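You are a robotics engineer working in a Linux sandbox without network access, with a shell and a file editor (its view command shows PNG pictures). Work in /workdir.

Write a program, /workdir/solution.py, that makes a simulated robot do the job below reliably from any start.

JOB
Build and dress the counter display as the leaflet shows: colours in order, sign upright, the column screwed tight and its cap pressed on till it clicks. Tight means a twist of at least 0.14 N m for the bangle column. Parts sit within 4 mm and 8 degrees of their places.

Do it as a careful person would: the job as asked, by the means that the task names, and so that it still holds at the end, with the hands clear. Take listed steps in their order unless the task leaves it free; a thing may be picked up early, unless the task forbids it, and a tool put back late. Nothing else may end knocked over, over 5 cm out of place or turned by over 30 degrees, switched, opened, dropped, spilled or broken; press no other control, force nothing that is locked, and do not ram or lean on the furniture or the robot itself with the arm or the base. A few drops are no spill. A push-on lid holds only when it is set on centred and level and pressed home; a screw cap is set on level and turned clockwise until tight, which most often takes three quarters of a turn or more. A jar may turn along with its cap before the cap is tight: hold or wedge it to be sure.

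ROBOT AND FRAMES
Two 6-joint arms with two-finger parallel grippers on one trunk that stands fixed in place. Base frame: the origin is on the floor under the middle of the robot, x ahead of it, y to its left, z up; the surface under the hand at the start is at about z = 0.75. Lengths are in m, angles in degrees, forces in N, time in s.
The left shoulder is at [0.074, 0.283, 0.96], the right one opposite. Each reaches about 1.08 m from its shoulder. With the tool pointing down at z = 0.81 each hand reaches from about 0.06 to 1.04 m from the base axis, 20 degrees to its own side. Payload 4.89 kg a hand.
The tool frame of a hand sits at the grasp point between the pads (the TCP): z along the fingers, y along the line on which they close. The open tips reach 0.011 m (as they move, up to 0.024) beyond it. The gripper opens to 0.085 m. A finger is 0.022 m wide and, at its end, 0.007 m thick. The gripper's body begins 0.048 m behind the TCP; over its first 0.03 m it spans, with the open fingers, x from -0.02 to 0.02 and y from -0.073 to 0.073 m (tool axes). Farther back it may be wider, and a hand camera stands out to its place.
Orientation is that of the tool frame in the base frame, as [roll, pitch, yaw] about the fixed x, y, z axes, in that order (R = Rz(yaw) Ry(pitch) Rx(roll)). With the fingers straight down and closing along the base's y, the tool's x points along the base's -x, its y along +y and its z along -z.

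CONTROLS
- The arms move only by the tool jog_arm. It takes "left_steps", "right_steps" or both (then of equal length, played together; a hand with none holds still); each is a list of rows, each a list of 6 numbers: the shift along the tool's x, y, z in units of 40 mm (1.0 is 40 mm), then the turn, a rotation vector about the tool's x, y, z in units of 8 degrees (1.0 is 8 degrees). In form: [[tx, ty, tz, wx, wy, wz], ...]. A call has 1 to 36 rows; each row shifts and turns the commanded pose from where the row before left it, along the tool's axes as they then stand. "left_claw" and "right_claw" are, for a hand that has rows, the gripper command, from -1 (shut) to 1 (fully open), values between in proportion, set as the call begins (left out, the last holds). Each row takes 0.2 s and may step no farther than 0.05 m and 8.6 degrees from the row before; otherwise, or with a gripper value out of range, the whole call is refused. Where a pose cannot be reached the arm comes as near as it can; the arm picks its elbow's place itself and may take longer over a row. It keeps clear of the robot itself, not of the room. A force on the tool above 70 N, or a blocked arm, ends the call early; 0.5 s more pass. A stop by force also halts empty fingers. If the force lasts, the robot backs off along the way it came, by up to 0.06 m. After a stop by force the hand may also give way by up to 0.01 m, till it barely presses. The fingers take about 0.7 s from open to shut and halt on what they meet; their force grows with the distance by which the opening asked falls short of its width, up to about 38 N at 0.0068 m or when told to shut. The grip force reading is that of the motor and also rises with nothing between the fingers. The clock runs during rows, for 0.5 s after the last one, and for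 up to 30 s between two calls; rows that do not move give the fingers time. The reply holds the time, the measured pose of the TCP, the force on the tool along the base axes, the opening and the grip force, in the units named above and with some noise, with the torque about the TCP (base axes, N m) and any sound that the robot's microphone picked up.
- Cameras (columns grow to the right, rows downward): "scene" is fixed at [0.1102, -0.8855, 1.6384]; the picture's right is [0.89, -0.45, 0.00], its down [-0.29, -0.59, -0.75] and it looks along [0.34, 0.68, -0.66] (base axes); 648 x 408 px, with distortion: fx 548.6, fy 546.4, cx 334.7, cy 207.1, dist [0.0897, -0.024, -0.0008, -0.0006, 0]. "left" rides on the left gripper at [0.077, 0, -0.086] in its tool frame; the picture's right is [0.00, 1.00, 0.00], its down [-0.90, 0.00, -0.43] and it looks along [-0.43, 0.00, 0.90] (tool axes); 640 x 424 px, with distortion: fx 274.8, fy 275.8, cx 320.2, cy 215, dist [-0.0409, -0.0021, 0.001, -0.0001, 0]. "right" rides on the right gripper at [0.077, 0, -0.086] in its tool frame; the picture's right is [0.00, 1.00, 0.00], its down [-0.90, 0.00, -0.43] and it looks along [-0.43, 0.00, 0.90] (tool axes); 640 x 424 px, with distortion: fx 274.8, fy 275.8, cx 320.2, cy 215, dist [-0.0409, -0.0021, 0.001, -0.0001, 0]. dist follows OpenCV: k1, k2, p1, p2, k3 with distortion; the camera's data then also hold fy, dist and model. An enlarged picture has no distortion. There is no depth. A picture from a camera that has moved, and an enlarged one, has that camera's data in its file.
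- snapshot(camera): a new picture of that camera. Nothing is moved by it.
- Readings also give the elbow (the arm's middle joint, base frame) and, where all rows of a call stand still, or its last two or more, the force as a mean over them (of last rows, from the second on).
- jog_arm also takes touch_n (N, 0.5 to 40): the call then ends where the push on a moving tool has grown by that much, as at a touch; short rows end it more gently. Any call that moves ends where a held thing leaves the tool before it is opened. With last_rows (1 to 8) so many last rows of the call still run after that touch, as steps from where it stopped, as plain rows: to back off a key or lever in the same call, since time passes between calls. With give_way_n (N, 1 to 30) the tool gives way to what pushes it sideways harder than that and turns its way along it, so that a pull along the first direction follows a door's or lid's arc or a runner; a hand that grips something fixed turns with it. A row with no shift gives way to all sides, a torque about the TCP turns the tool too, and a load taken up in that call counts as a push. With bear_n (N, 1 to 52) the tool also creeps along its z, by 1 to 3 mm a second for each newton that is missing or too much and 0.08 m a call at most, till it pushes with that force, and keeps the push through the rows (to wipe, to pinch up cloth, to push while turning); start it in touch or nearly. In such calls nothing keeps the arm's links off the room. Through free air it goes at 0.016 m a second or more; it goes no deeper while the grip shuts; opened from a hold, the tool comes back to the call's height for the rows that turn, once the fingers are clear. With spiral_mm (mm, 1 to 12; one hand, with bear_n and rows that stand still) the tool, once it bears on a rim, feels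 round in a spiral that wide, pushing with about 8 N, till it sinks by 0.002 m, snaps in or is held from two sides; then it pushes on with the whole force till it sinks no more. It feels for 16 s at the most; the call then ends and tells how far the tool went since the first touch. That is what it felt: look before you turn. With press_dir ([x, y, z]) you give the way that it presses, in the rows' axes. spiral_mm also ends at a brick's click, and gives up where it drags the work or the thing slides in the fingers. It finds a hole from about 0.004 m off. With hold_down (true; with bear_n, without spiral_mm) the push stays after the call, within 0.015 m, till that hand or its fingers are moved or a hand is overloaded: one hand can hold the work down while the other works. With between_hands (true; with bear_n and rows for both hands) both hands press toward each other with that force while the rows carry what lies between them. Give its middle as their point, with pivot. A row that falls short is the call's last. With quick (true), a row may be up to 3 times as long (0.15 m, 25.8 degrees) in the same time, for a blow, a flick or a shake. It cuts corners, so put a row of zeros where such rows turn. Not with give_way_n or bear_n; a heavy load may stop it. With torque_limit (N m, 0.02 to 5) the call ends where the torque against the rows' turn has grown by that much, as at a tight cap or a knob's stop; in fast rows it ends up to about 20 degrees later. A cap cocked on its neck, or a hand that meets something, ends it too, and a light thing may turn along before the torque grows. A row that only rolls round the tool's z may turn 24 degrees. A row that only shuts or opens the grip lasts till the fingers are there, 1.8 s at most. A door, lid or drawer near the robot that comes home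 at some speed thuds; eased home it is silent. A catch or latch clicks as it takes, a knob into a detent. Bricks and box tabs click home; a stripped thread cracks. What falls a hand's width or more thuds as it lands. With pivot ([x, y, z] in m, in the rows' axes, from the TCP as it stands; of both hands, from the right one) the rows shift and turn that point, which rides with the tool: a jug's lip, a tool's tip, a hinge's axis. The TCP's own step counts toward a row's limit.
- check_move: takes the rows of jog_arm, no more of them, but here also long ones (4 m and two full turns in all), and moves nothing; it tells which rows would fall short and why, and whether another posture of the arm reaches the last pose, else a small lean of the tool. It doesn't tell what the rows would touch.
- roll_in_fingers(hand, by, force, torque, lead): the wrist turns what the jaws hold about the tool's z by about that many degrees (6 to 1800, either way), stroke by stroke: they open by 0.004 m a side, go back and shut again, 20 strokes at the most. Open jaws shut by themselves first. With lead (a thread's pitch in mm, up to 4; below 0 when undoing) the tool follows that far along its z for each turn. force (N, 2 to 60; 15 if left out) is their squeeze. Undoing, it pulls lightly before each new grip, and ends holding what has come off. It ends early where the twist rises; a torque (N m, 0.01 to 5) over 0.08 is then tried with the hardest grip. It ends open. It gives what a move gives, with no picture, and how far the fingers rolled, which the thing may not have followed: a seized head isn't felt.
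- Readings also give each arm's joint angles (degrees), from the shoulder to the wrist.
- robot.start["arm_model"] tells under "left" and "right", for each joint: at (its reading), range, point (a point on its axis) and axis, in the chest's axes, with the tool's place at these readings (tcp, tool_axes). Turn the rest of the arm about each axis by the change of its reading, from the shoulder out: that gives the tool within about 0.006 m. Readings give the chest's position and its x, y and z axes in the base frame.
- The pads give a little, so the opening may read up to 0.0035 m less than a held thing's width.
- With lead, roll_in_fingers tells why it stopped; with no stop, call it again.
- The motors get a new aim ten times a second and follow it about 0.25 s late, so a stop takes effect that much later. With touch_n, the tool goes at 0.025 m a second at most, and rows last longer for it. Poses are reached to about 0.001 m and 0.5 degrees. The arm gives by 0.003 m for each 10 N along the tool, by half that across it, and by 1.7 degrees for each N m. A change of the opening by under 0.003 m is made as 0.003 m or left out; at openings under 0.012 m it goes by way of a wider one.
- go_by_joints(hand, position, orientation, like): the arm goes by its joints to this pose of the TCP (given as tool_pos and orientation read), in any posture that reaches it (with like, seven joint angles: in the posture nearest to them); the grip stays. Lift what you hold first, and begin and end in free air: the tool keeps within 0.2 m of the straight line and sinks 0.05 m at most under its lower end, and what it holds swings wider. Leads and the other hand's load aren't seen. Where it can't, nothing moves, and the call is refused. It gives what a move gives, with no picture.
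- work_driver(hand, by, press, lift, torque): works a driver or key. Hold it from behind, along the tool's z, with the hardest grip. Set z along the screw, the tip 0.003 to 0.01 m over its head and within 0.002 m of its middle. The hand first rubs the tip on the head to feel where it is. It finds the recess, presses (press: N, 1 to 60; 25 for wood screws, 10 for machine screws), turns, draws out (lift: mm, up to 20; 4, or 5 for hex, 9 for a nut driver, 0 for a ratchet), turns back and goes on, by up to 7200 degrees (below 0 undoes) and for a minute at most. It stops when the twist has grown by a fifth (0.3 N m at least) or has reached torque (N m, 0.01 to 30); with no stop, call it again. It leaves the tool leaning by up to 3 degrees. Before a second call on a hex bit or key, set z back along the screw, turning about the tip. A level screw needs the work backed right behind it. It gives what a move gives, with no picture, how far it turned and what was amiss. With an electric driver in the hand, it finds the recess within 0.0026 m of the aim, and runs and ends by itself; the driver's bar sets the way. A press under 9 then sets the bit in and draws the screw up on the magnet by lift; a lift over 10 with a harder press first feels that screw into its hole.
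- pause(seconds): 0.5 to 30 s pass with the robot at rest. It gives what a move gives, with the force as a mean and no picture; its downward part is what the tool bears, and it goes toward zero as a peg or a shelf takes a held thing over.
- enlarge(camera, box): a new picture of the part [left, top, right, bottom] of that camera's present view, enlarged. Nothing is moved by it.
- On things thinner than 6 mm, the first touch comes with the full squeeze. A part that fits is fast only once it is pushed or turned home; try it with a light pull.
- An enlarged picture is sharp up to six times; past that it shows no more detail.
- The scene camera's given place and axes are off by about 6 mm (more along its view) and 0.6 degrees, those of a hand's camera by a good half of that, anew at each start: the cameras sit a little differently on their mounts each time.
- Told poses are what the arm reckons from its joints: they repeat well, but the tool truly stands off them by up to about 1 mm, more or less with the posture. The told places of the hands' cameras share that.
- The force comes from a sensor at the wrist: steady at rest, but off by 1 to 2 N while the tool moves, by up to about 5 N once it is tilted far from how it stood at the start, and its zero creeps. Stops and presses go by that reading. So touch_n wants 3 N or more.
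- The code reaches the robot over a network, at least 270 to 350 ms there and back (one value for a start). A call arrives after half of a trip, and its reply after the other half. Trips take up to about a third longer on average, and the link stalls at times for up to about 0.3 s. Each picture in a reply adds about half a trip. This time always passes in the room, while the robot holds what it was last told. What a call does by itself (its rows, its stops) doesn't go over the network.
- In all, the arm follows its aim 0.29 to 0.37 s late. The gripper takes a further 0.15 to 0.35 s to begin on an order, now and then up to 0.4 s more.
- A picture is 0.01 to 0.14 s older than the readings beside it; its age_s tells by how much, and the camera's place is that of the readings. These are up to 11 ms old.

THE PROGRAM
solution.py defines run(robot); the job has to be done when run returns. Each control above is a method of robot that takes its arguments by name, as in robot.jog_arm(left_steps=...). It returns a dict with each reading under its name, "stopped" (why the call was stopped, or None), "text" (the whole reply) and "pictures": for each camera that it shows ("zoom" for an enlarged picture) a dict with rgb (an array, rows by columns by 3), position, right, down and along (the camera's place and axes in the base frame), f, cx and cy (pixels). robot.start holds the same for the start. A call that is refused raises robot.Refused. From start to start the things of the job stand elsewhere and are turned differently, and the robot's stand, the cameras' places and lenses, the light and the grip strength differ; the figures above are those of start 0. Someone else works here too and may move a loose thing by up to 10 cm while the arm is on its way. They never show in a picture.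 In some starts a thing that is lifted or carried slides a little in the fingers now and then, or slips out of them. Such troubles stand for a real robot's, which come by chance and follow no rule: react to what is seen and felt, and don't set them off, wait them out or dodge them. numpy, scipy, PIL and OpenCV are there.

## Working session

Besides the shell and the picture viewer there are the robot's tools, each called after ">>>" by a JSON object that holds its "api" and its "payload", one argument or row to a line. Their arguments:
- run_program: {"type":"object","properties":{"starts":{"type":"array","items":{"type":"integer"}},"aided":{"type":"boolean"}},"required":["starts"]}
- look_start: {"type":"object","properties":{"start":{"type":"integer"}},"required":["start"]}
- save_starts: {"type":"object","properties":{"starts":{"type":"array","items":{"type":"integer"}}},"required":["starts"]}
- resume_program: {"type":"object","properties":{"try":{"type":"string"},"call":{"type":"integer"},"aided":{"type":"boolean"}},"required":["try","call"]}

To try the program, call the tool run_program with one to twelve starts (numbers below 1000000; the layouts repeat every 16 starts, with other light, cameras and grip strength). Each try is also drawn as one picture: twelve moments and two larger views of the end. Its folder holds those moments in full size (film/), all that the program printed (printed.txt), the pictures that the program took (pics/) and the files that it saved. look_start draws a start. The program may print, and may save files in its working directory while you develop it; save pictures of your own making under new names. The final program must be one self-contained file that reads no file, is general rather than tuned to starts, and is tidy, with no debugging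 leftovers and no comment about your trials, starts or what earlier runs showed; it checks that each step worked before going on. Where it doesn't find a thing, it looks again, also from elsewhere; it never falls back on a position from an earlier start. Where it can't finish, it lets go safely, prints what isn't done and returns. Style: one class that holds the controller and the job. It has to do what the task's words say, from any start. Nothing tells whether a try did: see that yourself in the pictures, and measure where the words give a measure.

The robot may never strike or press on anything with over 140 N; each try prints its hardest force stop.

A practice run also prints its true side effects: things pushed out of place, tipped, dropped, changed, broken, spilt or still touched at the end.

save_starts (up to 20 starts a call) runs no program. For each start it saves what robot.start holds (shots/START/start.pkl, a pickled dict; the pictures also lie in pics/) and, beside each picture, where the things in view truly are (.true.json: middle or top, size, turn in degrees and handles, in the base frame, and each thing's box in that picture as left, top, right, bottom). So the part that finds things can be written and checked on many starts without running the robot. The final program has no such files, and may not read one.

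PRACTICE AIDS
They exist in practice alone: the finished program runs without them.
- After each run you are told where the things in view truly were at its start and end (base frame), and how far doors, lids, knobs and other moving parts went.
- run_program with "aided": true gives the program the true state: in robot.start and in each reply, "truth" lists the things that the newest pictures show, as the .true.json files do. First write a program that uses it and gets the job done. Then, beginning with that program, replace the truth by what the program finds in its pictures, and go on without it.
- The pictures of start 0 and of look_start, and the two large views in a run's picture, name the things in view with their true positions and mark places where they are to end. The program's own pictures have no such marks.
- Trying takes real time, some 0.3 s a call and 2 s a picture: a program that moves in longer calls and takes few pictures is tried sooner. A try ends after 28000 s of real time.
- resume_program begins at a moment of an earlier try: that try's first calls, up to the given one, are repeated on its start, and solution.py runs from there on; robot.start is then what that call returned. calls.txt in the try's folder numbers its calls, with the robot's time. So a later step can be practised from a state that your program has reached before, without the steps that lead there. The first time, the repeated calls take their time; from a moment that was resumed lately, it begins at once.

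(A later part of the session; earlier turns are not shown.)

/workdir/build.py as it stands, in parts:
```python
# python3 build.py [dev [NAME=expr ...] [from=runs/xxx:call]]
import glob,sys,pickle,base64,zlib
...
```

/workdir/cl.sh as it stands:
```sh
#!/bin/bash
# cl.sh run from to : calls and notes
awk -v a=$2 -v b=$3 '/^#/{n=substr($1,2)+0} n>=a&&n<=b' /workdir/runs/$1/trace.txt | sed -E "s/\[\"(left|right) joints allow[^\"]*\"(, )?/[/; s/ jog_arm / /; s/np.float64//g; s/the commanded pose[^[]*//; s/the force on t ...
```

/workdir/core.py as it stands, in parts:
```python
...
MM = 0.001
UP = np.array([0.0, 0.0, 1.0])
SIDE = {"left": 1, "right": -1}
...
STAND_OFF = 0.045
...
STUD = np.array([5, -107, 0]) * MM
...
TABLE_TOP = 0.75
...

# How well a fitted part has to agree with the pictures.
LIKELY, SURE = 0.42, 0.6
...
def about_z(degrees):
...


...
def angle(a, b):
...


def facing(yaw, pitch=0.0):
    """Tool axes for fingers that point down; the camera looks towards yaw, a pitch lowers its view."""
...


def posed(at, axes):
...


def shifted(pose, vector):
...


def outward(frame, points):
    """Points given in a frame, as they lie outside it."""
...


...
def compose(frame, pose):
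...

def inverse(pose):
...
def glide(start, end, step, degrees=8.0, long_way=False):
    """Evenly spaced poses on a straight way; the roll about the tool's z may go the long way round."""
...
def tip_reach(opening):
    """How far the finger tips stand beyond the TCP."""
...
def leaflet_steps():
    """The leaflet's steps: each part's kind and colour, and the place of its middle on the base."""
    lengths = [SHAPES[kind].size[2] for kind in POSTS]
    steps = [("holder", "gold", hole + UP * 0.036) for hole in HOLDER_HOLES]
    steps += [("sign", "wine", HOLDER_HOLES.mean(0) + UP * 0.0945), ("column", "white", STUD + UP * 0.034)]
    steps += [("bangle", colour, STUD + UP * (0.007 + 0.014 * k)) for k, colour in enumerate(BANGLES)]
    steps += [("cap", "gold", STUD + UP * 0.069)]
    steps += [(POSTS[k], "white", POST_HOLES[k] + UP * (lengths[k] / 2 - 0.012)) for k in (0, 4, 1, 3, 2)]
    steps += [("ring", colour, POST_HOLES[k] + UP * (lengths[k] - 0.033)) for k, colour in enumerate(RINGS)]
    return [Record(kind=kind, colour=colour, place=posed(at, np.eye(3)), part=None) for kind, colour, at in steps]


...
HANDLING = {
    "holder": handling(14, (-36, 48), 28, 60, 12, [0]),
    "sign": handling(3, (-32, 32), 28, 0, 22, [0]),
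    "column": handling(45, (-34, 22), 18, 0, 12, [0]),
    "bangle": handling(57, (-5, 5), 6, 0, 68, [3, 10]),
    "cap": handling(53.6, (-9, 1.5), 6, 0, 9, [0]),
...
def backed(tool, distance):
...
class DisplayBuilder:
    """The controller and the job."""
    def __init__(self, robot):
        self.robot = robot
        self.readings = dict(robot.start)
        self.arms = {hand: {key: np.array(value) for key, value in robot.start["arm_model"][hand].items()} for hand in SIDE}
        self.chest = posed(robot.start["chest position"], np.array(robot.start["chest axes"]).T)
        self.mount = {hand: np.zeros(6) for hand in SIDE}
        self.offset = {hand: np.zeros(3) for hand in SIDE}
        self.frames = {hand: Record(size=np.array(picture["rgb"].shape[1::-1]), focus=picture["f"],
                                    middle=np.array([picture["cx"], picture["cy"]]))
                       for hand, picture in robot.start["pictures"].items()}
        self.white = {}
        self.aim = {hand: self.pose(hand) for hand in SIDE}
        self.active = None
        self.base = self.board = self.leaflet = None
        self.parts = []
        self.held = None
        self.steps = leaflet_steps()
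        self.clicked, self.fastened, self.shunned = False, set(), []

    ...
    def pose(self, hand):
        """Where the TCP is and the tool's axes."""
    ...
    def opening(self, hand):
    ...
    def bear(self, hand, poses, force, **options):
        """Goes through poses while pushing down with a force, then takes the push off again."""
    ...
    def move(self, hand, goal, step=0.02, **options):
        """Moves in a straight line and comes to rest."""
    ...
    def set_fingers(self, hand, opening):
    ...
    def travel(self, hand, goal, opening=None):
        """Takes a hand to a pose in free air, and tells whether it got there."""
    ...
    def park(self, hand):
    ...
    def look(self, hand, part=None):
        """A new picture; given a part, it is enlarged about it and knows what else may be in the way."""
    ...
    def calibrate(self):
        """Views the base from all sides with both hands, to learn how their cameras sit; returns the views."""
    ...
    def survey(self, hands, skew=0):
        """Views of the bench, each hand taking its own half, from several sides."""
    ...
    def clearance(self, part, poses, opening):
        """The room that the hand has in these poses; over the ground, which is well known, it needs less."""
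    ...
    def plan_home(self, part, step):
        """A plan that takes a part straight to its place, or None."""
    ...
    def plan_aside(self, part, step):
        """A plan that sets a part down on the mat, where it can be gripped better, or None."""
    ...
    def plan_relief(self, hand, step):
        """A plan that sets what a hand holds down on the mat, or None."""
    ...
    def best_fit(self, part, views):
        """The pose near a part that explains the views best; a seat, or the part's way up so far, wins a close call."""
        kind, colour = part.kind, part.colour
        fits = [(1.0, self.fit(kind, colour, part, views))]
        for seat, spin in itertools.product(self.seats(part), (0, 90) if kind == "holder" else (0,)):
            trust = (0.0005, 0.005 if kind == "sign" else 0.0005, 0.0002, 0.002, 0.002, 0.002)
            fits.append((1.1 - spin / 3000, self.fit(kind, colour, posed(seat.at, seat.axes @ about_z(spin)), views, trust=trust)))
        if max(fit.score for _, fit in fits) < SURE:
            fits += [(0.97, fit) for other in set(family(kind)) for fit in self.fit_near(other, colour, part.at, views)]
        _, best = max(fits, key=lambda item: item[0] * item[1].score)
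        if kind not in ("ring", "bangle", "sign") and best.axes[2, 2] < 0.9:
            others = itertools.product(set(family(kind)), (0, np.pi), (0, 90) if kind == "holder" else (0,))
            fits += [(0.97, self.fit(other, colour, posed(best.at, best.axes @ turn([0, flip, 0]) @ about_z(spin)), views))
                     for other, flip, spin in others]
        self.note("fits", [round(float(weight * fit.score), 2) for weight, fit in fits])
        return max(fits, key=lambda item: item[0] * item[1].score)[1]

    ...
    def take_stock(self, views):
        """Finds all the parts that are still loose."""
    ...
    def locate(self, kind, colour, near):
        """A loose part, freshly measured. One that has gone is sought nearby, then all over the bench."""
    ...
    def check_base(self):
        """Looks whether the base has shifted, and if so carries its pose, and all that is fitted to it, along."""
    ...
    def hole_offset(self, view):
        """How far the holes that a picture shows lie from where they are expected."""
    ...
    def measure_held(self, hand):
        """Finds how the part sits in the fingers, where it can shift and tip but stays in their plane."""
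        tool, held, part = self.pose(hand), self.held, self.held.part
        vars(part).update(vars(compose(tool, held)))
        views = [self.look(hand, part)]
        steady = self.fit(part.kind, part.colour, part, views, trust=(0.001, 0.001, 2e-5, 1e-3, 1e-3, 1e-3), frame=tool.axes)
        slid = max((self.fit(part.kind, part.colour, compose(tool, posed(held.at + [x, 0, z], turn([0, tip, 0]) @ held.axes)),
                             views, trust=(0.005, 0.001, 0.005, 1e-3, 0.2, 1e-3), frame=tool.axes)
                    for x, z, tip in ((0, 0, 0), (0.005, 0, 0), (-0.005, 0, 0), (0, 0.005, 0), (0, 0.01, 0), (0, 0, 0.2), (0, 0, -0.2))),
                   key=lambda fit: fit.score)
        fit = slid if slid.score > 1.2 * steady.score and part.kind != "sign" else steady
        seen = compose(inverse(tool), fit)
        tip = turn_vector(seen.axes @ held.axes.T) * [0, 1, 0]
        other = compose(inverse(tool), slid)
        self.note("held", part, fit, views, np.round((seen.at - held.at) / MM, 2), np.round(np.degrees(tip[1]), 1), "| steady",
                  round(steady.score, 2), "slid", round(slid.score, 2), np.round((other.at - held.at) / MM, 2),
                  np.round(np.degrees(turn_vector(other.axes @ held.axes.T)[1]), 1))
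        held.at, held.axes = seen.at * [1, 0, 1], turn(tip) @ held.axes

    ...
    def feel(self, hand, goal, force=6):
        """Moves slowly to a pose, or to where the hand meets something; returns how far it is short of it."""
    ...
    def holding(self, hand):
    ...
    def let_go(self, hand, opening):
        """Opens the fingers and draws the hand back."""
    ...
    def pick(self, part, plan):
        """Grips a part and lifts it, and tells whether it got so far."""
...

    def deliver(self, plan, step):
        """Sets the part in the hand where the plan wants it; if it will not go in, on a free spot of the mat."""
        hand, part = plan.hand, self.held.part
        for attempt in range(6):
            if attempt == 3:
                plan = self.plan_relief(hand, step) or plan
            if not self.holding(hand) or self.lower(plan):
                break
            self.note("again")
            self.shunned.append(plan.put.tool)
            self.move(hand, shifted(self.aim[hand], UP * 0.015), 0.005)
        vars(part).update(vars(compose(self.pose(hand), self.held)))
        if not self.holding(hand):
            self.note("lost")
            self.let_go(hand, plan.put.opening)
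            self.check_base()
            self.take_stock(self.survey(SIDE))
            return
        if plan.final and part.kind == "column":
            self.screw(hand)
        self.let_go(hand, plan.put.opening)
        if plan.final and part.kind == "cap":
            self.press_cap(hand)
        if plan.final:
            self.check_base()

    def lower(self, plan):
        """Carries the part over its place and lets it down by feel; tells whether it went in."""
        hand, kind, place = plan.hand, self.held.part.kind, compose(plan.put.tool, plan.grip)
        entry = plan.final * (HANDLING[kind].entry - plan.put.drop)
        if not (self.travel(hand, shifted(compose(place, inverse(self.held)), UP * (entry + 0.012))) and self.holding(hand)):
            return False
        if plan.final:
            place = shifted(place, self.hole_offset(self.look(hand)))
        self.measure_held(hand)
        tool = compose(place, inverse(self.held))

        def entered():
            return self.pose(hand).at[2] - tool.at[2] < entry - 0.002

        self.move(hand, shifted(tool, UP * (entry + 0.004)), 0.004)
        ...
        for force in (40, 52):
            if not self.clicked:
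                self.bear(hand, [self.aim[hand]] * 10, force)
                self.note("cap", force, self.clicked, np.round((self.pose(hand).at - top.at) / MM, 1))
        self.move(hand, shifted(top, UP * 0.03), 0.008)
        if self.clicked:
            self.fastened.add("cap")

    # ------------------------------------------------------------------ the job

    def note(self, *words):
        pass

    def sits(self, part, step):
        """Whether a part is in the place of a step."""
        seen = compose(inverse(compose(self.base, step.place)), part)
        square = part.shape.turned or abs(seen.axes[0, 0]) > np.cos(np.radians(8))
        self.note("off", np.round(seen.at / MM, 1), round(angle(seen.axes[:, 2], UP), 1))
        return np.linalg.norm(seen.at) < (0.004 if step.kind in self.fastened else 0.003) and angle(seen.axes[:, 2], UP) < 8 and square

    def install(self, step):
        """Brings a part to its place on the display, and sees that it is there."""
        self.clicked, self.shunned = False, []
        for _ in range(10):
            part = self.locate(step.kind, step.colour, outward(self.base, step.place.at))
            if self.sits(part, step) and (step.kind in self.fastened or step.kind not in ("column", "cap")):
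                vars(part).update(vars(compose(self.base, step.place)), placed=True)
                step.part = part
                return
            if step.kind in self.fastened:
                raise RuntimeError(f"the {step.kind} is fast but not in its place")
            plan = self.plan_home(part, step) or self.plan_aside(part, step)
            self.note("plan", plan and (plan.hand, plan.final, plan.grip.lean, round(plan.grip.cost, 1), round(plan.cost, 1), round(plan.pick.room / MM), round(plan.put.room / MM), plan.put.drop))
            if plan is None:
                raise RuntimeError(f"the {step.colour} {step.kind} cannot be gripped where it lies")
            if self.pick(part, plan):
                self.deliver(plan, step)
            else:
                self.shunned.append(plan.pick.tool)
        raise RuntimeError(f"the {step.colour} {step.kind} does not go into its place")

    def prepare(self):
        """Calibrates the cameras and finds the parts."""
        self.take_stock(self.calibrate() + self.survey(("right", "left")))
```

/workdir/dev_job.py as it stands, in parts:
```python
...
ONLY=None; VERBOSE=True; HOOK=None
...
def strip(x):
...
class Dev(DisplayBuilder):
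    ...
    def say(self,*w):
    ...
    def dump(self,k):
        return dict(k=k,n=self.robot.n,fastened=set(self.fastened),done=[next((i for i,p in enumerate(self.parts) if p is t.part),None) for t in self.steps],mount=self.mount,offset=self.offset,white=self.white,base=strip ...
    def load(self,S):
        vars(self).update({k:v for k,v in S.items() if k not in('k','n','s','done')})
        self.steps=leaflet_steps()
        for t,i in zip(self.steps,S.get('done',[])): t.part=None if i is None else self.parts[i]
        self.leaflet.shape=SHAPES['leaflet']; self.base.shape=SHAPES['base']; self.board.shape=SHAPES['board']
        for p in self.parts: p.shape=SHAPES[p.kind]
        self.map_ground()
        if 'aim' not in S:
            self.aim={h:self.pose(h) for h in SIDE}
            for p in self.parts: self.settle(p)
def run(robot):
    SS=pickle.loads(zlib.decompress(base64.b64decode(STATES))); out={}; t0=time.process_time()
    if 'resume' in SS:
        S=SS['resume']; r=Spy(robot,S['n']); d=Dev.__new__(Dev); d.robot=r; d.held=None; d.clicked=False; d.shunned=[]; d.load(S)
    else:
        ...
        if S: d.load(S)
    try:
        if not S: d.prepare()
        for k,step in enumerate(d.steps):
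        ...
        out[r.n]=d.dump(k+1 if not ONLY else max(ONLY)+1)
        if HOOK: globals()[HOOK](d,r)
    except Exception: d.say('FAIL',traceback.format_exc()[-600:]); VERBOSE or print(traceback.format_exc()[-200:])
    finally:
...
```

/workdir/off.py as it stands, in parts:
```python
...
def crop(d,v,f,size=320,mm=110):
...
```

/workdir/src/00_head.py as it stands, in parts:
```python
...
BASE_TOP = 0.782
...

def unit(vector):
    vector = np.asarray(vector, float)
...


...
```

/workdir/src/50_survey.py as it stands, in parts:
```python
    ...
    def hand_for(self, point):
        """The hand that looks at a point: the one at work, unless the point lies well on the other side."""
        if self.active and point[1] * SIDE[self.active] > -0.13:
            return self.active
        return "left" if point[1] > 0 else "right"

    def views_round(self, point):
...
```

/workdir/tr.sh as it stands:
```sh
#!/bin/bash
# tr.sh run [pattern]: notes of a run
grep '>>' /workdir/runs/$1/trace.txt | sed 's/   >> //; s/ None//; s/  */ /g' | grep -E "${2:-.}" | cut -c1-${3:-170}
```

```bash
cd /workdir && for s in 17 19 20 21 22 23; do echo "--- $s"; ./tr.sh 021_start$s '====|^seat|^push|^spiral' 100 | awk '/====/{printf "\n%s %s %s: ",$3,$4,$5;next}{printf "%s; ",$0}' | grep -E 'column|cap|holder|post'; done
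```

```text
--- 17
0 holder gold: seat [-0.3 0.8 0. ]; push [-0.2 0.7 0. ]; 
1 holder gold: seat [-0.3 -0.5 0.2]; push [-0.3 -0.5 0.2]; 
3 column white: seat [1. 0.5 0.4]; seat [-0.3 -0.7 3.9]; push [-0.3 -0.7 3.9]; 
8 cap gold: seat [ 0.9 -0.9 1.7]; push [ 0.8 -0.7 1.2]; 
9 short post: seat [ 0.5 0.2 -1.9]; 
10 short post: seat [ 0.9 -0.1 -0.1]; push [ 0.8 -0.2 -0.1]; 
11 medium post: seat [0.7 0.1 0.5]; push [0.7 0. 0.5]; 
12 medium post: seat [-0.4 -0.2 1.2]; push [-0.4 -0.1 1.2]; 
13 tall post: seat [ 0.3 -0.3 0.2]; push [ 0.5 -0.3 0.2]; 
--- 19
0 holder gold: seat [ 0.1 -0.6 0.9]; push [ 0.1 -0.6 0.9]; 
1 holder gold: seat [-0.1 0.4 11.5]; spiral [-2.7 -1.9 1.1]; 
3 column white: seat [0.7 0.2 1.4]; seat [-0.2 -0.7 4.9]; push [-0.2 -0.7 4.9]; 
8 cap gold: seat [ 0.4 -0.2 7.1]; spiral [-0.5 -3. 2.2]; 
9 short post: seat [ 0.4 -0. 1. ]; push [ 0.4 -0. 1. ]; 
10 short post: seat [-0.1 0.7 -3.2]; 
11 medium post: seat [-0.7 0.3 0.9]; push [-0.6 0.3 0.9]; 
12 medium post: seat [-0.3 0.3 13.1]; spiral [ 0.5 -0.7 1.2]; 
13 tall post: seat [-0.4 -0. 1.1]; seat [-0.2 -0.1 14.3]; spiral [ 0.7 -2.9 2.3]; 
--- 20
0 holder gold: seat [-0. 0.1 0.7]; push [0.2 0. 0.7]; 
1 holder gold: seat [-0. 0.1 0.6]; push [0.1 0.1 0.6]; 
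3 column white: seat [0.4 0.9 0.4]; seat [-0. -0.4 11.2]; spiral [-6.8 -5.4 4.6]; 
8 cap gold: seat [-0.2 -0.9 3.2]; push [-0. -0.9 3.1]; 
9 short post: seat [-0.2 0. 11.4]; spiral [-0. -0.2 1.1]; 
10 short post: seat [ 0. -0.2 6.5]; spiral [-4.2 -1.8 -3. ]; 
11 medium post: seat [-0.2 -0.9 1.1]; push [-0.2 -0.9 1. ]; 
12 medium post: seat [ 0.1 0.7 -2.8]; 
13 tall post: seat [-0.3 0.6 0.8]; seat [ 0.5 -0.6 2.5]; push [ 0.5 -0.4 2.4]; 
--- 21
0 holder gold: seat [ 0.2 -0.1 15.3]; spiral [ 1.3 -2. 17.2]; seat [-0. 0.2 0.9]; push [0.1 0.1 0.9]; 
1 holder gold: seat [ 0.1 -0.3 0.4]; push [ 0.1 -0.4 0.4]; 
3 column white: seat [-0.5 0.3 1.1]; seat [-0.4 -0.2 11. ]; spiral [-0.8 -1.9 4.6]; 
8 cap gold: seat [ 0.6 -0.7 1.8]; push [ 0.6 -0.7 1.7]; 
9 short post: seat [-0.6 -0.4 10.7]; spiral [-2.8 1.5 0.3]; 
10 short post: seat [ 0.2 -0.3 0.6]; push [ 0.3 -0.3 0.5]; 
11 medium post: seat [0.6 0. 0.5]; push [ 0.5 -0.1 0.4]; 
12 medium post: seat [ 0.2 -0. 0.4]; push [ 0.1 -0.1 0.3]; 
13 tall post: seat [-0.5 0.3 12.4]; spiral [ 2.1 -0.2 0. ]; 
--- 22
0 holder gold: seat [ 0. -0.4 0.4]; push [ 0.1 -0.4 0.4]; 
1 holder gold: seat [ 0.4 -0.7 11.4]; spiral [0.3 0.1 0.5]; 
3 column white: seat [ 0. -0.4 0.7]; seat [-0.4 -0.2 10.2]; spiral [-1.7 -1.4 4.2]; 
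8 cap gold: seat [-0.5 -0.6 1.9]; push [-0.2 -0.7 1. ]; 
9 short post: seat [-0.2 -0.2 0.6]; push [-0.1 -0.2 0.5]; 
10 short post: seat [-0.5 0.5 0.2]; seat [-0.2 0.4 -2.4]; 
11 medium post: seat [-0. -0.1 0.3]; push [ 0.1 -0.2 0.3]; 
12 medium post: seat [-0.8 0.2 -0. ]; seat [ 0.2 -0.2 -2.5]; 
13 tall post: seat [0. 0.1 0.6]; push [0.1 0.1 0.5]; 
--- 23
0 holder gold: seat [-0. 0.2 2.2]; push [0.1 0.3 2.2]; 
1 holder gold: seat [ 0.2 -0.3 0.4]; push [ 0.3 -0.3 0.4]; 
3 column white: seat [ 0.3 -0.2 0.7]; seat [0.1 0.4 1.4]; seat [-0.4 -0.7 4.4]; push [-0.4 -0.7 4.4]; 
8 cap gold: seat [-0.4 -0.5 2.3]; push [-0.1 -0.5 2.1]; 
9 short post: seat [-0.7 0.2 -2.4]; 
10 short post: seat [ 0. 0.6 -2.4]; 
11 medium post: seat [-0.1 0.3 12.6]; spiral [ 1.1 -0.1 0.4]; 
12 medium post: seat [ 0.1 -0.2 0.6]; push [ 0.1 -0.3 0.5]; 
13 tall post: seat [-0.5 -0. 12.1]; spiral [ 2.2 -1.1 0. ]; 
```

View /workdir/runs/021_start20/film.png

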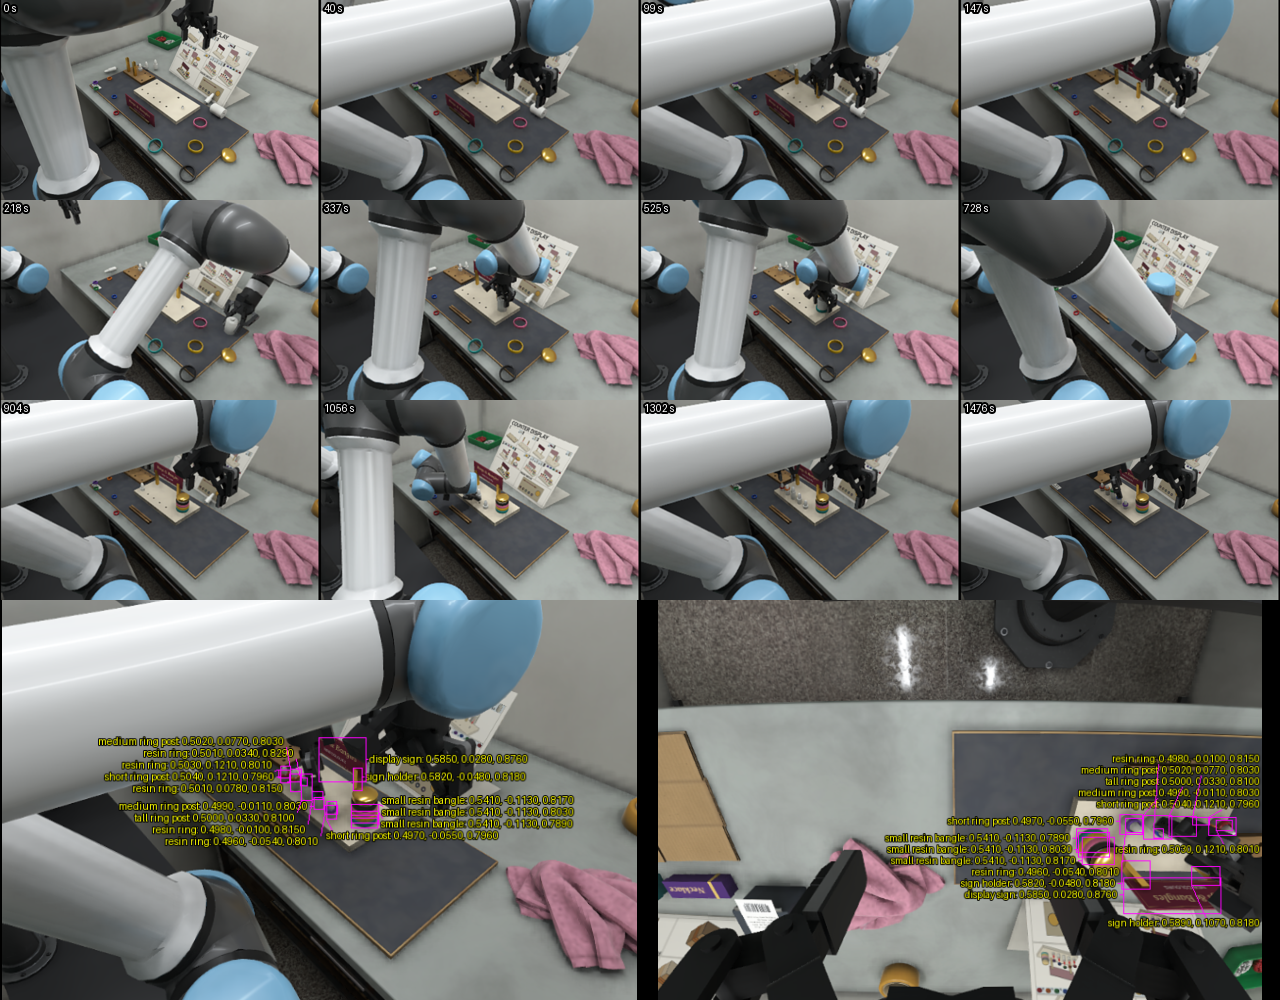

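```bash
cd /workdir && ls runs/021_start20 runs/021_start20/film; du -sh runs; df -h . | tail -1
```

```text
runs/021_start20:
calls.txt
film
film.png
pics
pics.pkl
printed.txt
solution.py
states.pkl
trace.txt

runs/021_start20/film:
00_0s.png
01_40s.png
02_99s.png
03_147s.png
04_218s.png
05_337s.png
06_525s.png
07_728s.png
08_904s.png
09_1056s.png
10_1302s.png
11_1476s.png
2.2G	runs
/dev/vda        252G  3.7G   78G   5% /
```

```bash
cd /workdir && python3 -c "
from PIL import Image
a=Image.open('runs/021_start20/film/11_1476s.png'); print(a.size)
b=Image.open('runs/021_start20/film/00_0s.png')
w,h=a.size
c=Image.new('RGB',(1200,500))
c.paste(a.crop((250,110,430,260)).resize((600,500),Image.LANCZOS),(0,0))
c.paste(b.crop((220,140,400,290)).resize((600,500),Image.LANCZOS),(600,0))
c.save('v/a.png')"
```

```text
(640, 400)
```

View /workdir/v/a.png

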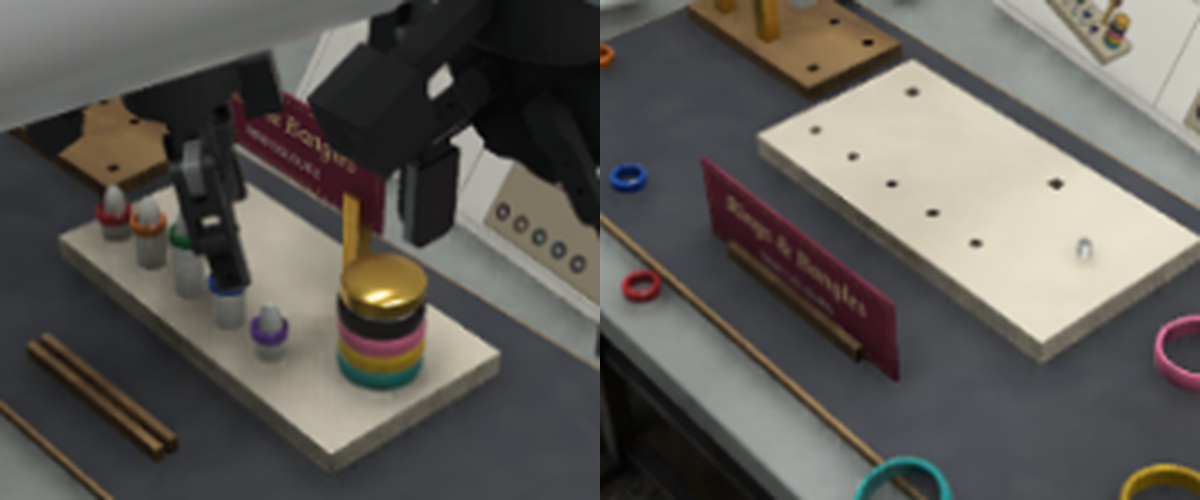

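```bash
cd /workdir && ./cl.sh 021_start21 10 22 230; echo; grep -h -o 'heard: [a-z ]*' runs/021_*/trace.txt | sort | uniq -c; grep -n -B12 -A3 '>> missed' runs/021_start17/trace.txt | cut -c1-200 | tail -12; grep -B5 -A1 '>> blocked' runs/021_start23/trace.txt | cut -c1-220;  grep -B3 -A1 '>> no way' runs/021_start23/trace.txt | cut -c1-260
```

```text
#10 left 3 {c-0.91} p=[0.5098,0.2593,0.8168] F=[0.0,-0.2,0.0] M=[0.03,0.01,0.02] w=0.0141 g=24.7
#11 left 18 {touch_n: 10} p=[0.5096,0.2594,0.8472] F=[-0.3,-0.4,-0.7] M=[0.08,-0.03,0.0] w=0.0141 g=24.7
#12 left 15 p=[0.5396,0.1148,0.8465] F=[-0.3,0.0,-0.3] M=[0.01,-0.02,0.02] w=0.0141 g=24.8
   >> holes [0 1] [[0.52,0.14],[0.45,0.14]]
   >> held holder gold s0.58 tilt3.2  err[-0.36  3.19  2.66] t0 [ 3.26  0.24 -2.95] 3.2 | steady 0.47 slid 0.58 [ 3.26  0.24 -2.95] 3.2
#15 left 5 p=[0.5406,0.1118,0.8354] F=[0.4,0.0,-0.6] M=[-0.01,0.07,0.01] w=0.0141 g=24.6
#16 left 12 {touch_n: 5} p=[0.5405,0.1117,0.8349] F=[0.5,-0.3,0.3] M=[0.02,0.07,0.01] w=0.0141 g=24.4 row 3 : TOUCH;
   >> seat [ 0.2 -0.1 15.3]
#17 left 3 {bear_n: 12,,spiral_mm: 3} p=[0.5419,0.1107,0.8349] F=[-1.5,2.5,7.3] M=[0.19,0.03,0.02] w=0.0141 g=24.7  [the left tool went since the first touch: [0.0014,-0.0011,0.0]]
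#18 left 4 p=[0.5416,0.1098,0.8368] F=[0.1,-0.1,-0.6] M=[0.0,0.02,0.02] w=0.0141 g=24.5
   >> spiral [ 1.3 -2.  17.2]
   >> again
#19 left 6 p=[0.542,0.11,0.8512] F=[0.4,0.1,-0.8] M=[-0.04,0.07,0.0] w=0.0141 g=24.6
#20 left 3 p=[0.5395,0.112,0.8434] F=[-0.2,0.0,-0.3] M=[0.02,-0.03,0.03] w=0.0141 g=24.4
   >> holes [0 1] [[0.76,-0.3],[0.58,-0.27]]
   >> held holder gold s0.62 tilt2.2  err[-0.61 -1.1   0.04] t3 [-4.24  0.09  2.56] -1.9 | steady 0.47 slid 0.62 [-4.24  0.09  2.56] -1.9

      6 heard: snap
643-   >> inspect ring purple s0.85 tilt1.2 moved[-0.06  0.69  0.59] err[-0.46  0.74  0.59] t0
644-   >> off [-20.3 271.  -33.9] 0.0
645-   >> plan ('left', True, 0, np.float64(0.0), np.float64(1.6), 5, 5, np.float64(0.001))
646-#535 jog_arm left 8 {'left_claw': 0.04} p=[0.4354, 0.1719, 0.8326] F=[0.4, -0.3, -0.2] M=[0.04, 0.08, 0.03] w=0.0444 g=0.1  []
647-   >> last ring purple s0.81 tilt0.0 moved[ 0.7  -0.22 -0.  ] err[ 0.24  0.52 -0.  ] t0
648-#537 jog_arm left 7 {'touch_n': 6} p=[0.4366, 0.172, 0.7995] F=[-0.2, -1.0, -0.3] M=[0.14, -0.03, 0.03] w=0.0444 g=0.0  []
649-#538 jog_arm left 9 {'touch_n': 6} p=[0.4366, 0.172, 0.7875] F=[0.0, -0.6, -0.2] M=[0.09, 0.01, 0.04] w=0.0444 g=0.1  []
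650-#539 jog_arm left 3 {'left_claw': -0.62} p=[0.4366, 0.172, 0.7875] F=[0.1, -0.7, 0.0] M=[0.11, 0.02, 0.04] w=0.0164 g=0.1  []
651:   >> missed
652-#540 jog_arm left 3 {'left_claw': 0.04} p=[0.4366, 0.172, 0.7876] F=[0.2, -0.7, 0.1] M=[0.11, 0.03, 0.04] w=0.0444 g=0.0  []
653-#541 jog_arm left 8 {} p=[0.436, 0.1718, 0.8324] F=[0.1, -0.6, -0.5] M=[0.11, 0.02, 0.02] w=0.0444 g=0.1  []
654-#542 jog_arm left 8 {'left_claw': 1.0} p=[0.4179, 0.1574, 0.8493] F=[1.1, -0.6, -1.4] M=[0.11, 0.12, 0.04] w=0.0852 g=0.0  []
   >> plan ('right', True, 0, np.float64(0.0), np.float64(0.5), 6, 6, np.float64(0.0))
#292 jog_arm right 8 {'right_claw': 0.68} p=[0.767, -0.3447, 0.8301] F=[0.1, -0.9, -0.1] M=[0.12, -0.02, -0.01] w=0.0722 g=0.1  []
   >> last cap gold s0.79 tilt0.0 moved[ 0.19 -0.1   0.  ] None
#294 jog_arm right 7 {'touch_n': 6} p=[0.7671, -0.3448, 0.7978] F=[0.1, 0.0, 0.6] M=[-0.01, -0.04, 0.0] w=0.0722 g=0.1  []
#295 jog_arm right 9 {'touch_n': 6} p=[0.7672, -0.3445, 0.7891] F=[0.4, -1.7, 2.2] M=[0.15, 0.08, 0.0] w=0.0722 g=0.3 stopped in row 9 (right hand): the force on the tool changed by as much as was asked; the commanded po
   >> blocked
#296 jog_arm right 7 {} p=[0.7682, -0.3455, 0.8284] F=[0.5, -0.5, 0.2] M=[0.07, 0.08, -0.01] w=0.0722 g=0.0  []
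   >> off [146.  -34.9  -7.5] 0.0
   >> plan ('left', True, 15, np.float64(0.4), np.float64(1.7), 9, 9, np.float64(0.005))
#375 jog_arm right 17 {'right_claw': 1.0} p=[0.3504, -0.3613, 1.102] F=[0.1, -0.2, 0.5] M=[0.02, -0.03, 0.0] w=0.085 g=0.0  []
   >> no way
#376 jog_arm left 18 {'left_claw': 1.0} p=[0.8108, 0.1006, 0.8721] F=[0.7, 0.8, 1.0] M=[-0.1, 0.06, 0.0] w=0.085 g=0.0  []
```

```bash
cd /workdir && python3 - <<'EOF'
import re
def sub(f,a,b,n=1):
    s=open(f).read(); assert s.count(a)>=1,(f,a); open(f,'w').write(s.replace(a,b) if n==0 else s.replace(a,b,n))
sub('src/00_head.py','''# How well a fitted part''','''# The shifts with which a part is set down again when it has landed on the rim of its hole.
HOPS = np.array([(0, 0, 0)] + [(radius * np.cos(way), radius * np.sin(way), 0) for radius, first in ((0.9, 0), (1.6, 30))
                               for way in np.radians(first + np.array([0, 120, 240, 60, 180, 300]))]) * MM

# The twist, in N m, to which the column is screwed; it has to reach 0.14.
TIGHT = 0.22

# How well a fitted part''')
sub('src/00_head.py','''    return [Record(kind=kind, colour=colour, place=posed(at, np.eye(3)), part=None) for kind, colour, at in steps]''',
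'''    return [Record(kind=kind, colour=colour, place=posed(at, np.eye(3)), part=None, to_fasten=kind in ("column", "cap"))
            for kind, colour, at in steps]''')
sub('src/10_class.py','''self.clicked, self.fastened, self.shunned = False, set(), []''','''self.clicked, self.shunned = False, []''')
s=open('src/70_handle.py').read()
i=s.index('    def deliver(self')
s=s[:i]+'''    def deliver(self, plan, step):
        """Sets the part in the hand where the plan wants it; if it will not go in, on a free spot of the mat."""
        hand, part = plan.hand, self.held.part
        for attempt in range(6):
            if attempt == 3:
                plan = self.plan_relief(hand, step) or plan
            if not self.holding(hand) or self.lower(plan, attempt):
                break
            self.note("again")  #D
            self.shunned.append(plan.put.tool)
            self.move(hand, shifted(self.aim[hand], UP * 0.015), 0.005)
        vars(part).update(vars(compose(self.pose(hand), self.held)))
        lost = not self.holding(hand)
        self.let_go(hand, plan.put.opening)
        if plan.final or lost:
            self.check_base()
        if lost:
            self.note("lost")  #D
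            self.take_stock(self.survey(SIDE))

    def lower(self, plan, attempt):
        """Carries the part over its place and lets it down by feel; tells whether it went in."""
        hand, place = plan.hand, compose(plan.put.tool, plan.grip)
        entry = plan.final * (HANDLING[self.held.part.kind].entry - plan.put.drop)
        if not (self.travel(hand, shifted(compose(place, inverse(self.held)), UP * (entry + 0.012))) and self.holding(hand)):
            return False
        if plan.final:
            place = shifted(place, self.hole_offset(self.look(hand)))
        self.measure_held(hand)
        tool = compose(place, inverse(self.held))

        def entered():
            return not plan.final or self.pose(hand).at[2] - tool.at[2] < entry - 0.002

        for hop in HOPS:
            self.move(hand, shifted(tool, hop + UP * (entry + 0.004)), 0.004)
            self.feel(hand, shifted(tool, hop - UP * 0.003), 5)
            self.note("seat", np.round((self.pose(hand).at - tool.at) / MM, 1))  #D
            if entered() or not self.holding(hand):
                break
        if attempt and not entered() and self.holding(hand):
            self.bear(hand, [self.aim[hand]] * 3, 12, spiral_mm=3)
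            self.note("spiral", np.round((self.pose(hand).at - tool.at) / MM, 1))  #D
        elif plan.final and entered() and not plan.put.drop:
            self.feel(hand, shifted(self.aim[hand], -UP * entry), 12)
            self.note("push", np.round((self.pose(hand).at - tool.at) / MM, 1))  #D
        return entered()

    # ------------------------------------------------------------------ fastening

    def free_yaws(self, part, at, opening):
        """The widest range of yaws, falling, in which a hand at a point over a part touches nothing."""
        yaws = np.arange(130, -131, -5)
        runs, _ = ndimage.label([self.clearance(part, [posed(at, facing(yaw))], opening) > 0.006 for yaw in yaws])
        if not runs.any():
            raise RuntimeError(f"there is no room for the hand at the {part.kind}")
        return yaws[runs == np.bincount(runs)[1:].argmax() + 1]

    def screw(self, part):
        """Turns the column clockwise, in strokes that keep the hand off the sign; tells whether it came tight."""
        hand, wide, narrow = "right", HANDLING["column"].width + 0.01, HANDLING["column"].width - 0.01
        at = outward(self.base, STUD + UP * 0.052)
        first, last = self.free_yaws(part, at, wide)[:28][[0, -1]]
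        start, end = posed(at, facing(first)), posed(at, facing(last))
        if not self.travel(hand, backed(start, STAND_OFF), wide) or self.feel(hand, start) > 0.003:
            return False
        twist = 0
        for _ in range(24):
            slack = self.readings[hand + "_moment"][2]
            self.set_fingers(hand, narrow)
            if self.bear(hand, glide(self.aim[hand], end, 0.01, 4), 5, torque_limit=0.12)["stopped"]:
                for _ in range(12):
                    self.move(hand, posed(self.aim[hand].at, self.aim[hand].axes @ about_z(2)))
                    twist = self.readings[hand + "_moment"][2] - slack
                    if twist >= TIGHT:
                        break
            self.set_fingers(hand, wide)
            self.note("twist", round(twist, 2), np.round((self.pose(hand).at - at) / MM, 1))  #D
            if twist >= TIGHT:
                break
            self.move(hand, posed(at, self.aim[hand].axes), 0.005)
            self.move(hand, start)
        self.move(hand, backed(self.aim[hand], STAND_OFF), 0.008)
        return twist >= TIGHT

    def press(self, part):
        """Presses on the middle of the cap with the shut fingers, harder each time; tells whether it clicked."""
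        hand, at = "right", outward(self.base, STUD + UP * (0.081 + tip_reach(0)))
        top = posed(at, facing(min(self.free_yaws(part, at, 0), key=abs)))
        if not self.travel(hand, shifted(top, UP * 0.03), 0):
            return False
        self.feel(hand, shifted(top, -UP * 0.008), 5)
        self.note("cap touch", np.round((self.pose(hand).at - top.at) / MM, 1))  #D
        for force in (40, 52):
            if not self.clicked:
                self.bear(hand, [self.aim[hand]] * 10, force)
                self.note("cap", force, self.clicked, np.round((self.pose(hand).at - top.at) / MM, 1))  #D
        self.move(hand, shifted(top, UP * 0.03), 0.008)
        return self.clicked
'''
# mark debug lines
out=[];cont=False
for l in s.split('\n'):
    if (l.strip().startswith('self.note(') or cont or l.strip().startswith('other = compose(inverse(tool), slid)')):
        cont = l.rstrip().endswith(',')
        if not l.endswith('#D'): l+='  #D'
    out.append(l)
open('src/70_handle.py','w').write('\n'.join(out))
open('src/80_job.py','w').write('''
    # ------------------------------------------------------------------ the job

    def sits(self, part, step):
        """Whether a part is in the place of a step; one that is still to be fastened may stand a little proud."""
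        seen = compose(inverse(compose(self.base, step.place)), part)
        square = part.shape.turned or abs(seen.axes[0, 0]) > np.cos(np.radians(6))
        proud = np.clip(seen.at[2], 0, 0.006 * step.to_fasten)
        self.note("off", np.round(seen.at / MM, 1), round(angle(seen.axes[:, 2], UP), 1))  #D
        return np.linalg.norm(seen.at - UP * proud) < 0.0032 and angle(seen.axes[:, 2], UP) < 7 and square

    def carry(self, part, step):
        """Takes a part to its place, or to where it can be gripped better."""
        plan = self.plan_home(part, step) or self.plan_aside(part, step)
        self.note("plan", plan and (plan.hand, plan.final, plan.grip.lean, float(round(plan.grip.cost, 1)), float(round(plan.cost, 1)), round(plan.pick.room / MM), round(plan.put.room / MM), float(plan.put.drop)))  #D
        if plan is None:
            raise RuntimeError(f"the {step.colour} {step.kind} cannot be gripped where it lies")
        if self.pick(part, plan):
            self.deliver(plan, step)
        else:
            self.shunned.append(plan.pick.tool)

    def install(self, step):
        """Brings a part to its place on the display, fastens it if it has to be, and sees that it is there."""
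        fasten = {"column": self.screw, "cap": self.press}.get(step.kind)
        self.clicked, self.shunned, balked = False, [], False
        for _ in range(12):
            part = self.locate(step.kind, step.colour, outward(self.base, step.place.at))
            if balked or not self.sits(part, step):
                if fasten and not step.to_fasten:
                    raise RuntimeError(f"the {step.kind} is fast, but not in its place")
                self.carry(part, step)
                balked = False
            elif step.to_fasten:
                step.to_fasten = balked = not fasten(part)
                self.check_base()
            else:
                vars(part).update(vars(compose(self.base, step.place)), placed=True)
                step.part = part
                return
        raise RuntimeError(f"the {step.colour} {step.kind} does not go into its place")

    def review(self):
        """Looks once more at the parts that sit on top of the others, and puts right any that has been disturbed."""
        for step in self.steps:
            if step.kind in ("sign", "ring"):
                step.part.placed, step.part = False, None
                self.install(step)

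    def stand_clear(self):
        """Sets down whatever a hand still holds, and takes both hands away from the display."""
        if self.held:
            self.feel(self.active, shifted(self.aim[self.active], -UP * (self.aim[self.active].at[2] - TABLE_TOP)))
            self.let_go(self.active, self.opening(self.active) + 0.015)
        for hand in sorted(SIDE, key=lambda hand: hand != self.active):
            self.park(hand)

    def build(self):
        """Does the whole job."""
        self.take_stock(self.calibrate() + self.survey(("right", "left")))
        for step in self.steps:
            self.install(step)
        self.review()

    def run(self):
        """Builds the display, stands clear whatever has happened, and says how far it got."""
        for stage in (self.build, self.stand_clear):
            try:
                stage()
            except Exception as trouble:
                print(f"Stopped: {trouble}")
        undone = [f"{step.colour} {step.kind}" for step in self.steps if not step.part]
        print("Not done: " + ", ".join(undone) if undone else "The display is built and dressed.")


def run(robot):
    DisplayBuilder(robot).run()
''')
open('build.py','w').write('''# python3 build.py [dev [NAME=expr ...] [from=runs/xxx:call]]   (no dev: final file, lines ending in #D stripped)
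import glob,sys,pickle,base64,zlib
s=''.join(open(f).read() for f in sorted(glob.glob('/workdir/src/*.py')))
open('/workdir/core.py','w').write(s+'\\nDisplayBuilder.note=lambda *a:None\\n')
if len(sys.argv)>1:
    s+='\\n'+open('/workdir/'+sys.argv[1]+'.py').read()
    S=pickle.load(open('/workdir/states.pkl','rb'))
    for a in sys.argv[2:]:
        if a.startswith('from='):
            f,c=a[5:].split(':'); S={'resume':pickle.load(open(f'/workdir/runs/{f}/states.pkl','rb'))[int(c)]}
        elif a=='fresh': S={}
        else: s+='\\n'+a+'\\n'
    s+='\\nSTATES=%r\\n'%base64.b64encode(zlib.compress(pickle.dumps(S)))
else:
    s='\\n'.join(l for l in s.split('\\n') if not l.endswith('#D'))
    assert 'self.note' not in s
compile(s,'solution.py','exec')
open('/workdir/solution.py','w').write(s)
''')
sub('dev_job.py','fastened=set(self.fastened),','to_fasten=[t.to_fasten for t in self.steps],')
sub('dev_job.py',"if k not in('k','n','s','done')})","if k not in('k','n','s','done','to_fasten')})")
sub('dev_job.py',"        self.leaflet.shape=","        for t,f in zip(self.steps,S.get('to_fasten',[not t.part and t.to_fasten for t in self.steps])): t.to_fasten=f\n        self.leaflet.shape=")
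sub('dev_job.py',"if not S: d.prepare()","if not S: d.take_stock(d.calibrate()+d.survey(('right','left'))); d.say('stock',len(d.parts),[(p.colour,p.kind,round(p.score,2)) for p in d.parts if p.score<0.5])")
sub('dev_job.py',"        if HOOK: globals()[HOOK](d,r)","        if HOOK: globals()[HOOK](d,r)\n        elif not ONLY: d.say('==== step 19 review - call',r.n); d.review(); d.stand_clear(); print('DONE')")
EOF
python3 build.py && grep -n 'note\|#D' solution.py; python3 -m pyflakes solution.py 2>/dev/null; grep -n fastened src/*.py *.py | grep -v '^core\|^solution' | cut -c1-150; python3 build.py dev_job fresh VERBOSE=False
```

```text
src/80_job.py:5:        """Whether a part is in the place of a step; one that is still to be fastened may stand a little proud."""
```

```bash
cd /workdir && python3 - <<'EOF'
def sub(f,a,b):
    s=open(f).read(); assert s.count(a)==1,(f,a); open(f,'w').write(s.replace(a,b))
sub('src/70_handle.py','''        hand, wide, narrow = "right", HANDLING["column"].width + 0.01, HANDLING["column"].width - 0.01
        at = outward(self.base, STUD + UP * 0.052)
''','''        hand, at = nearer_hand(part.at), np.r_[part.at[:2], BASE_TOP + 0.052]
        wide, narrow = HANDLING["column"].width + np.array([0.01, -0.01])
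''')
sub('src/70_handle.py','''hand, at = "right", outward(''','''hand, at = nearer_hand(part.at), outward(''')
sub('src/50_survey.py','''        if self.active and point[1] * SIDE[self.active] > -0.13:
            return self.active
        return "left" if point[1] > 0 else "right"
''','''        return self.active if point[1] * SIDE[self.active] > -0.13 else nearer_hand(point)
''')
sub('src/00_head.py','''def unit(vector):''','''def nearer_hand(point):
    return "left" if point[1] > 0 else "right"


def unit(vector):''')
EOF
python3 build.py dev_job fresh VERBOSE=False
```

```text
(no output)
```

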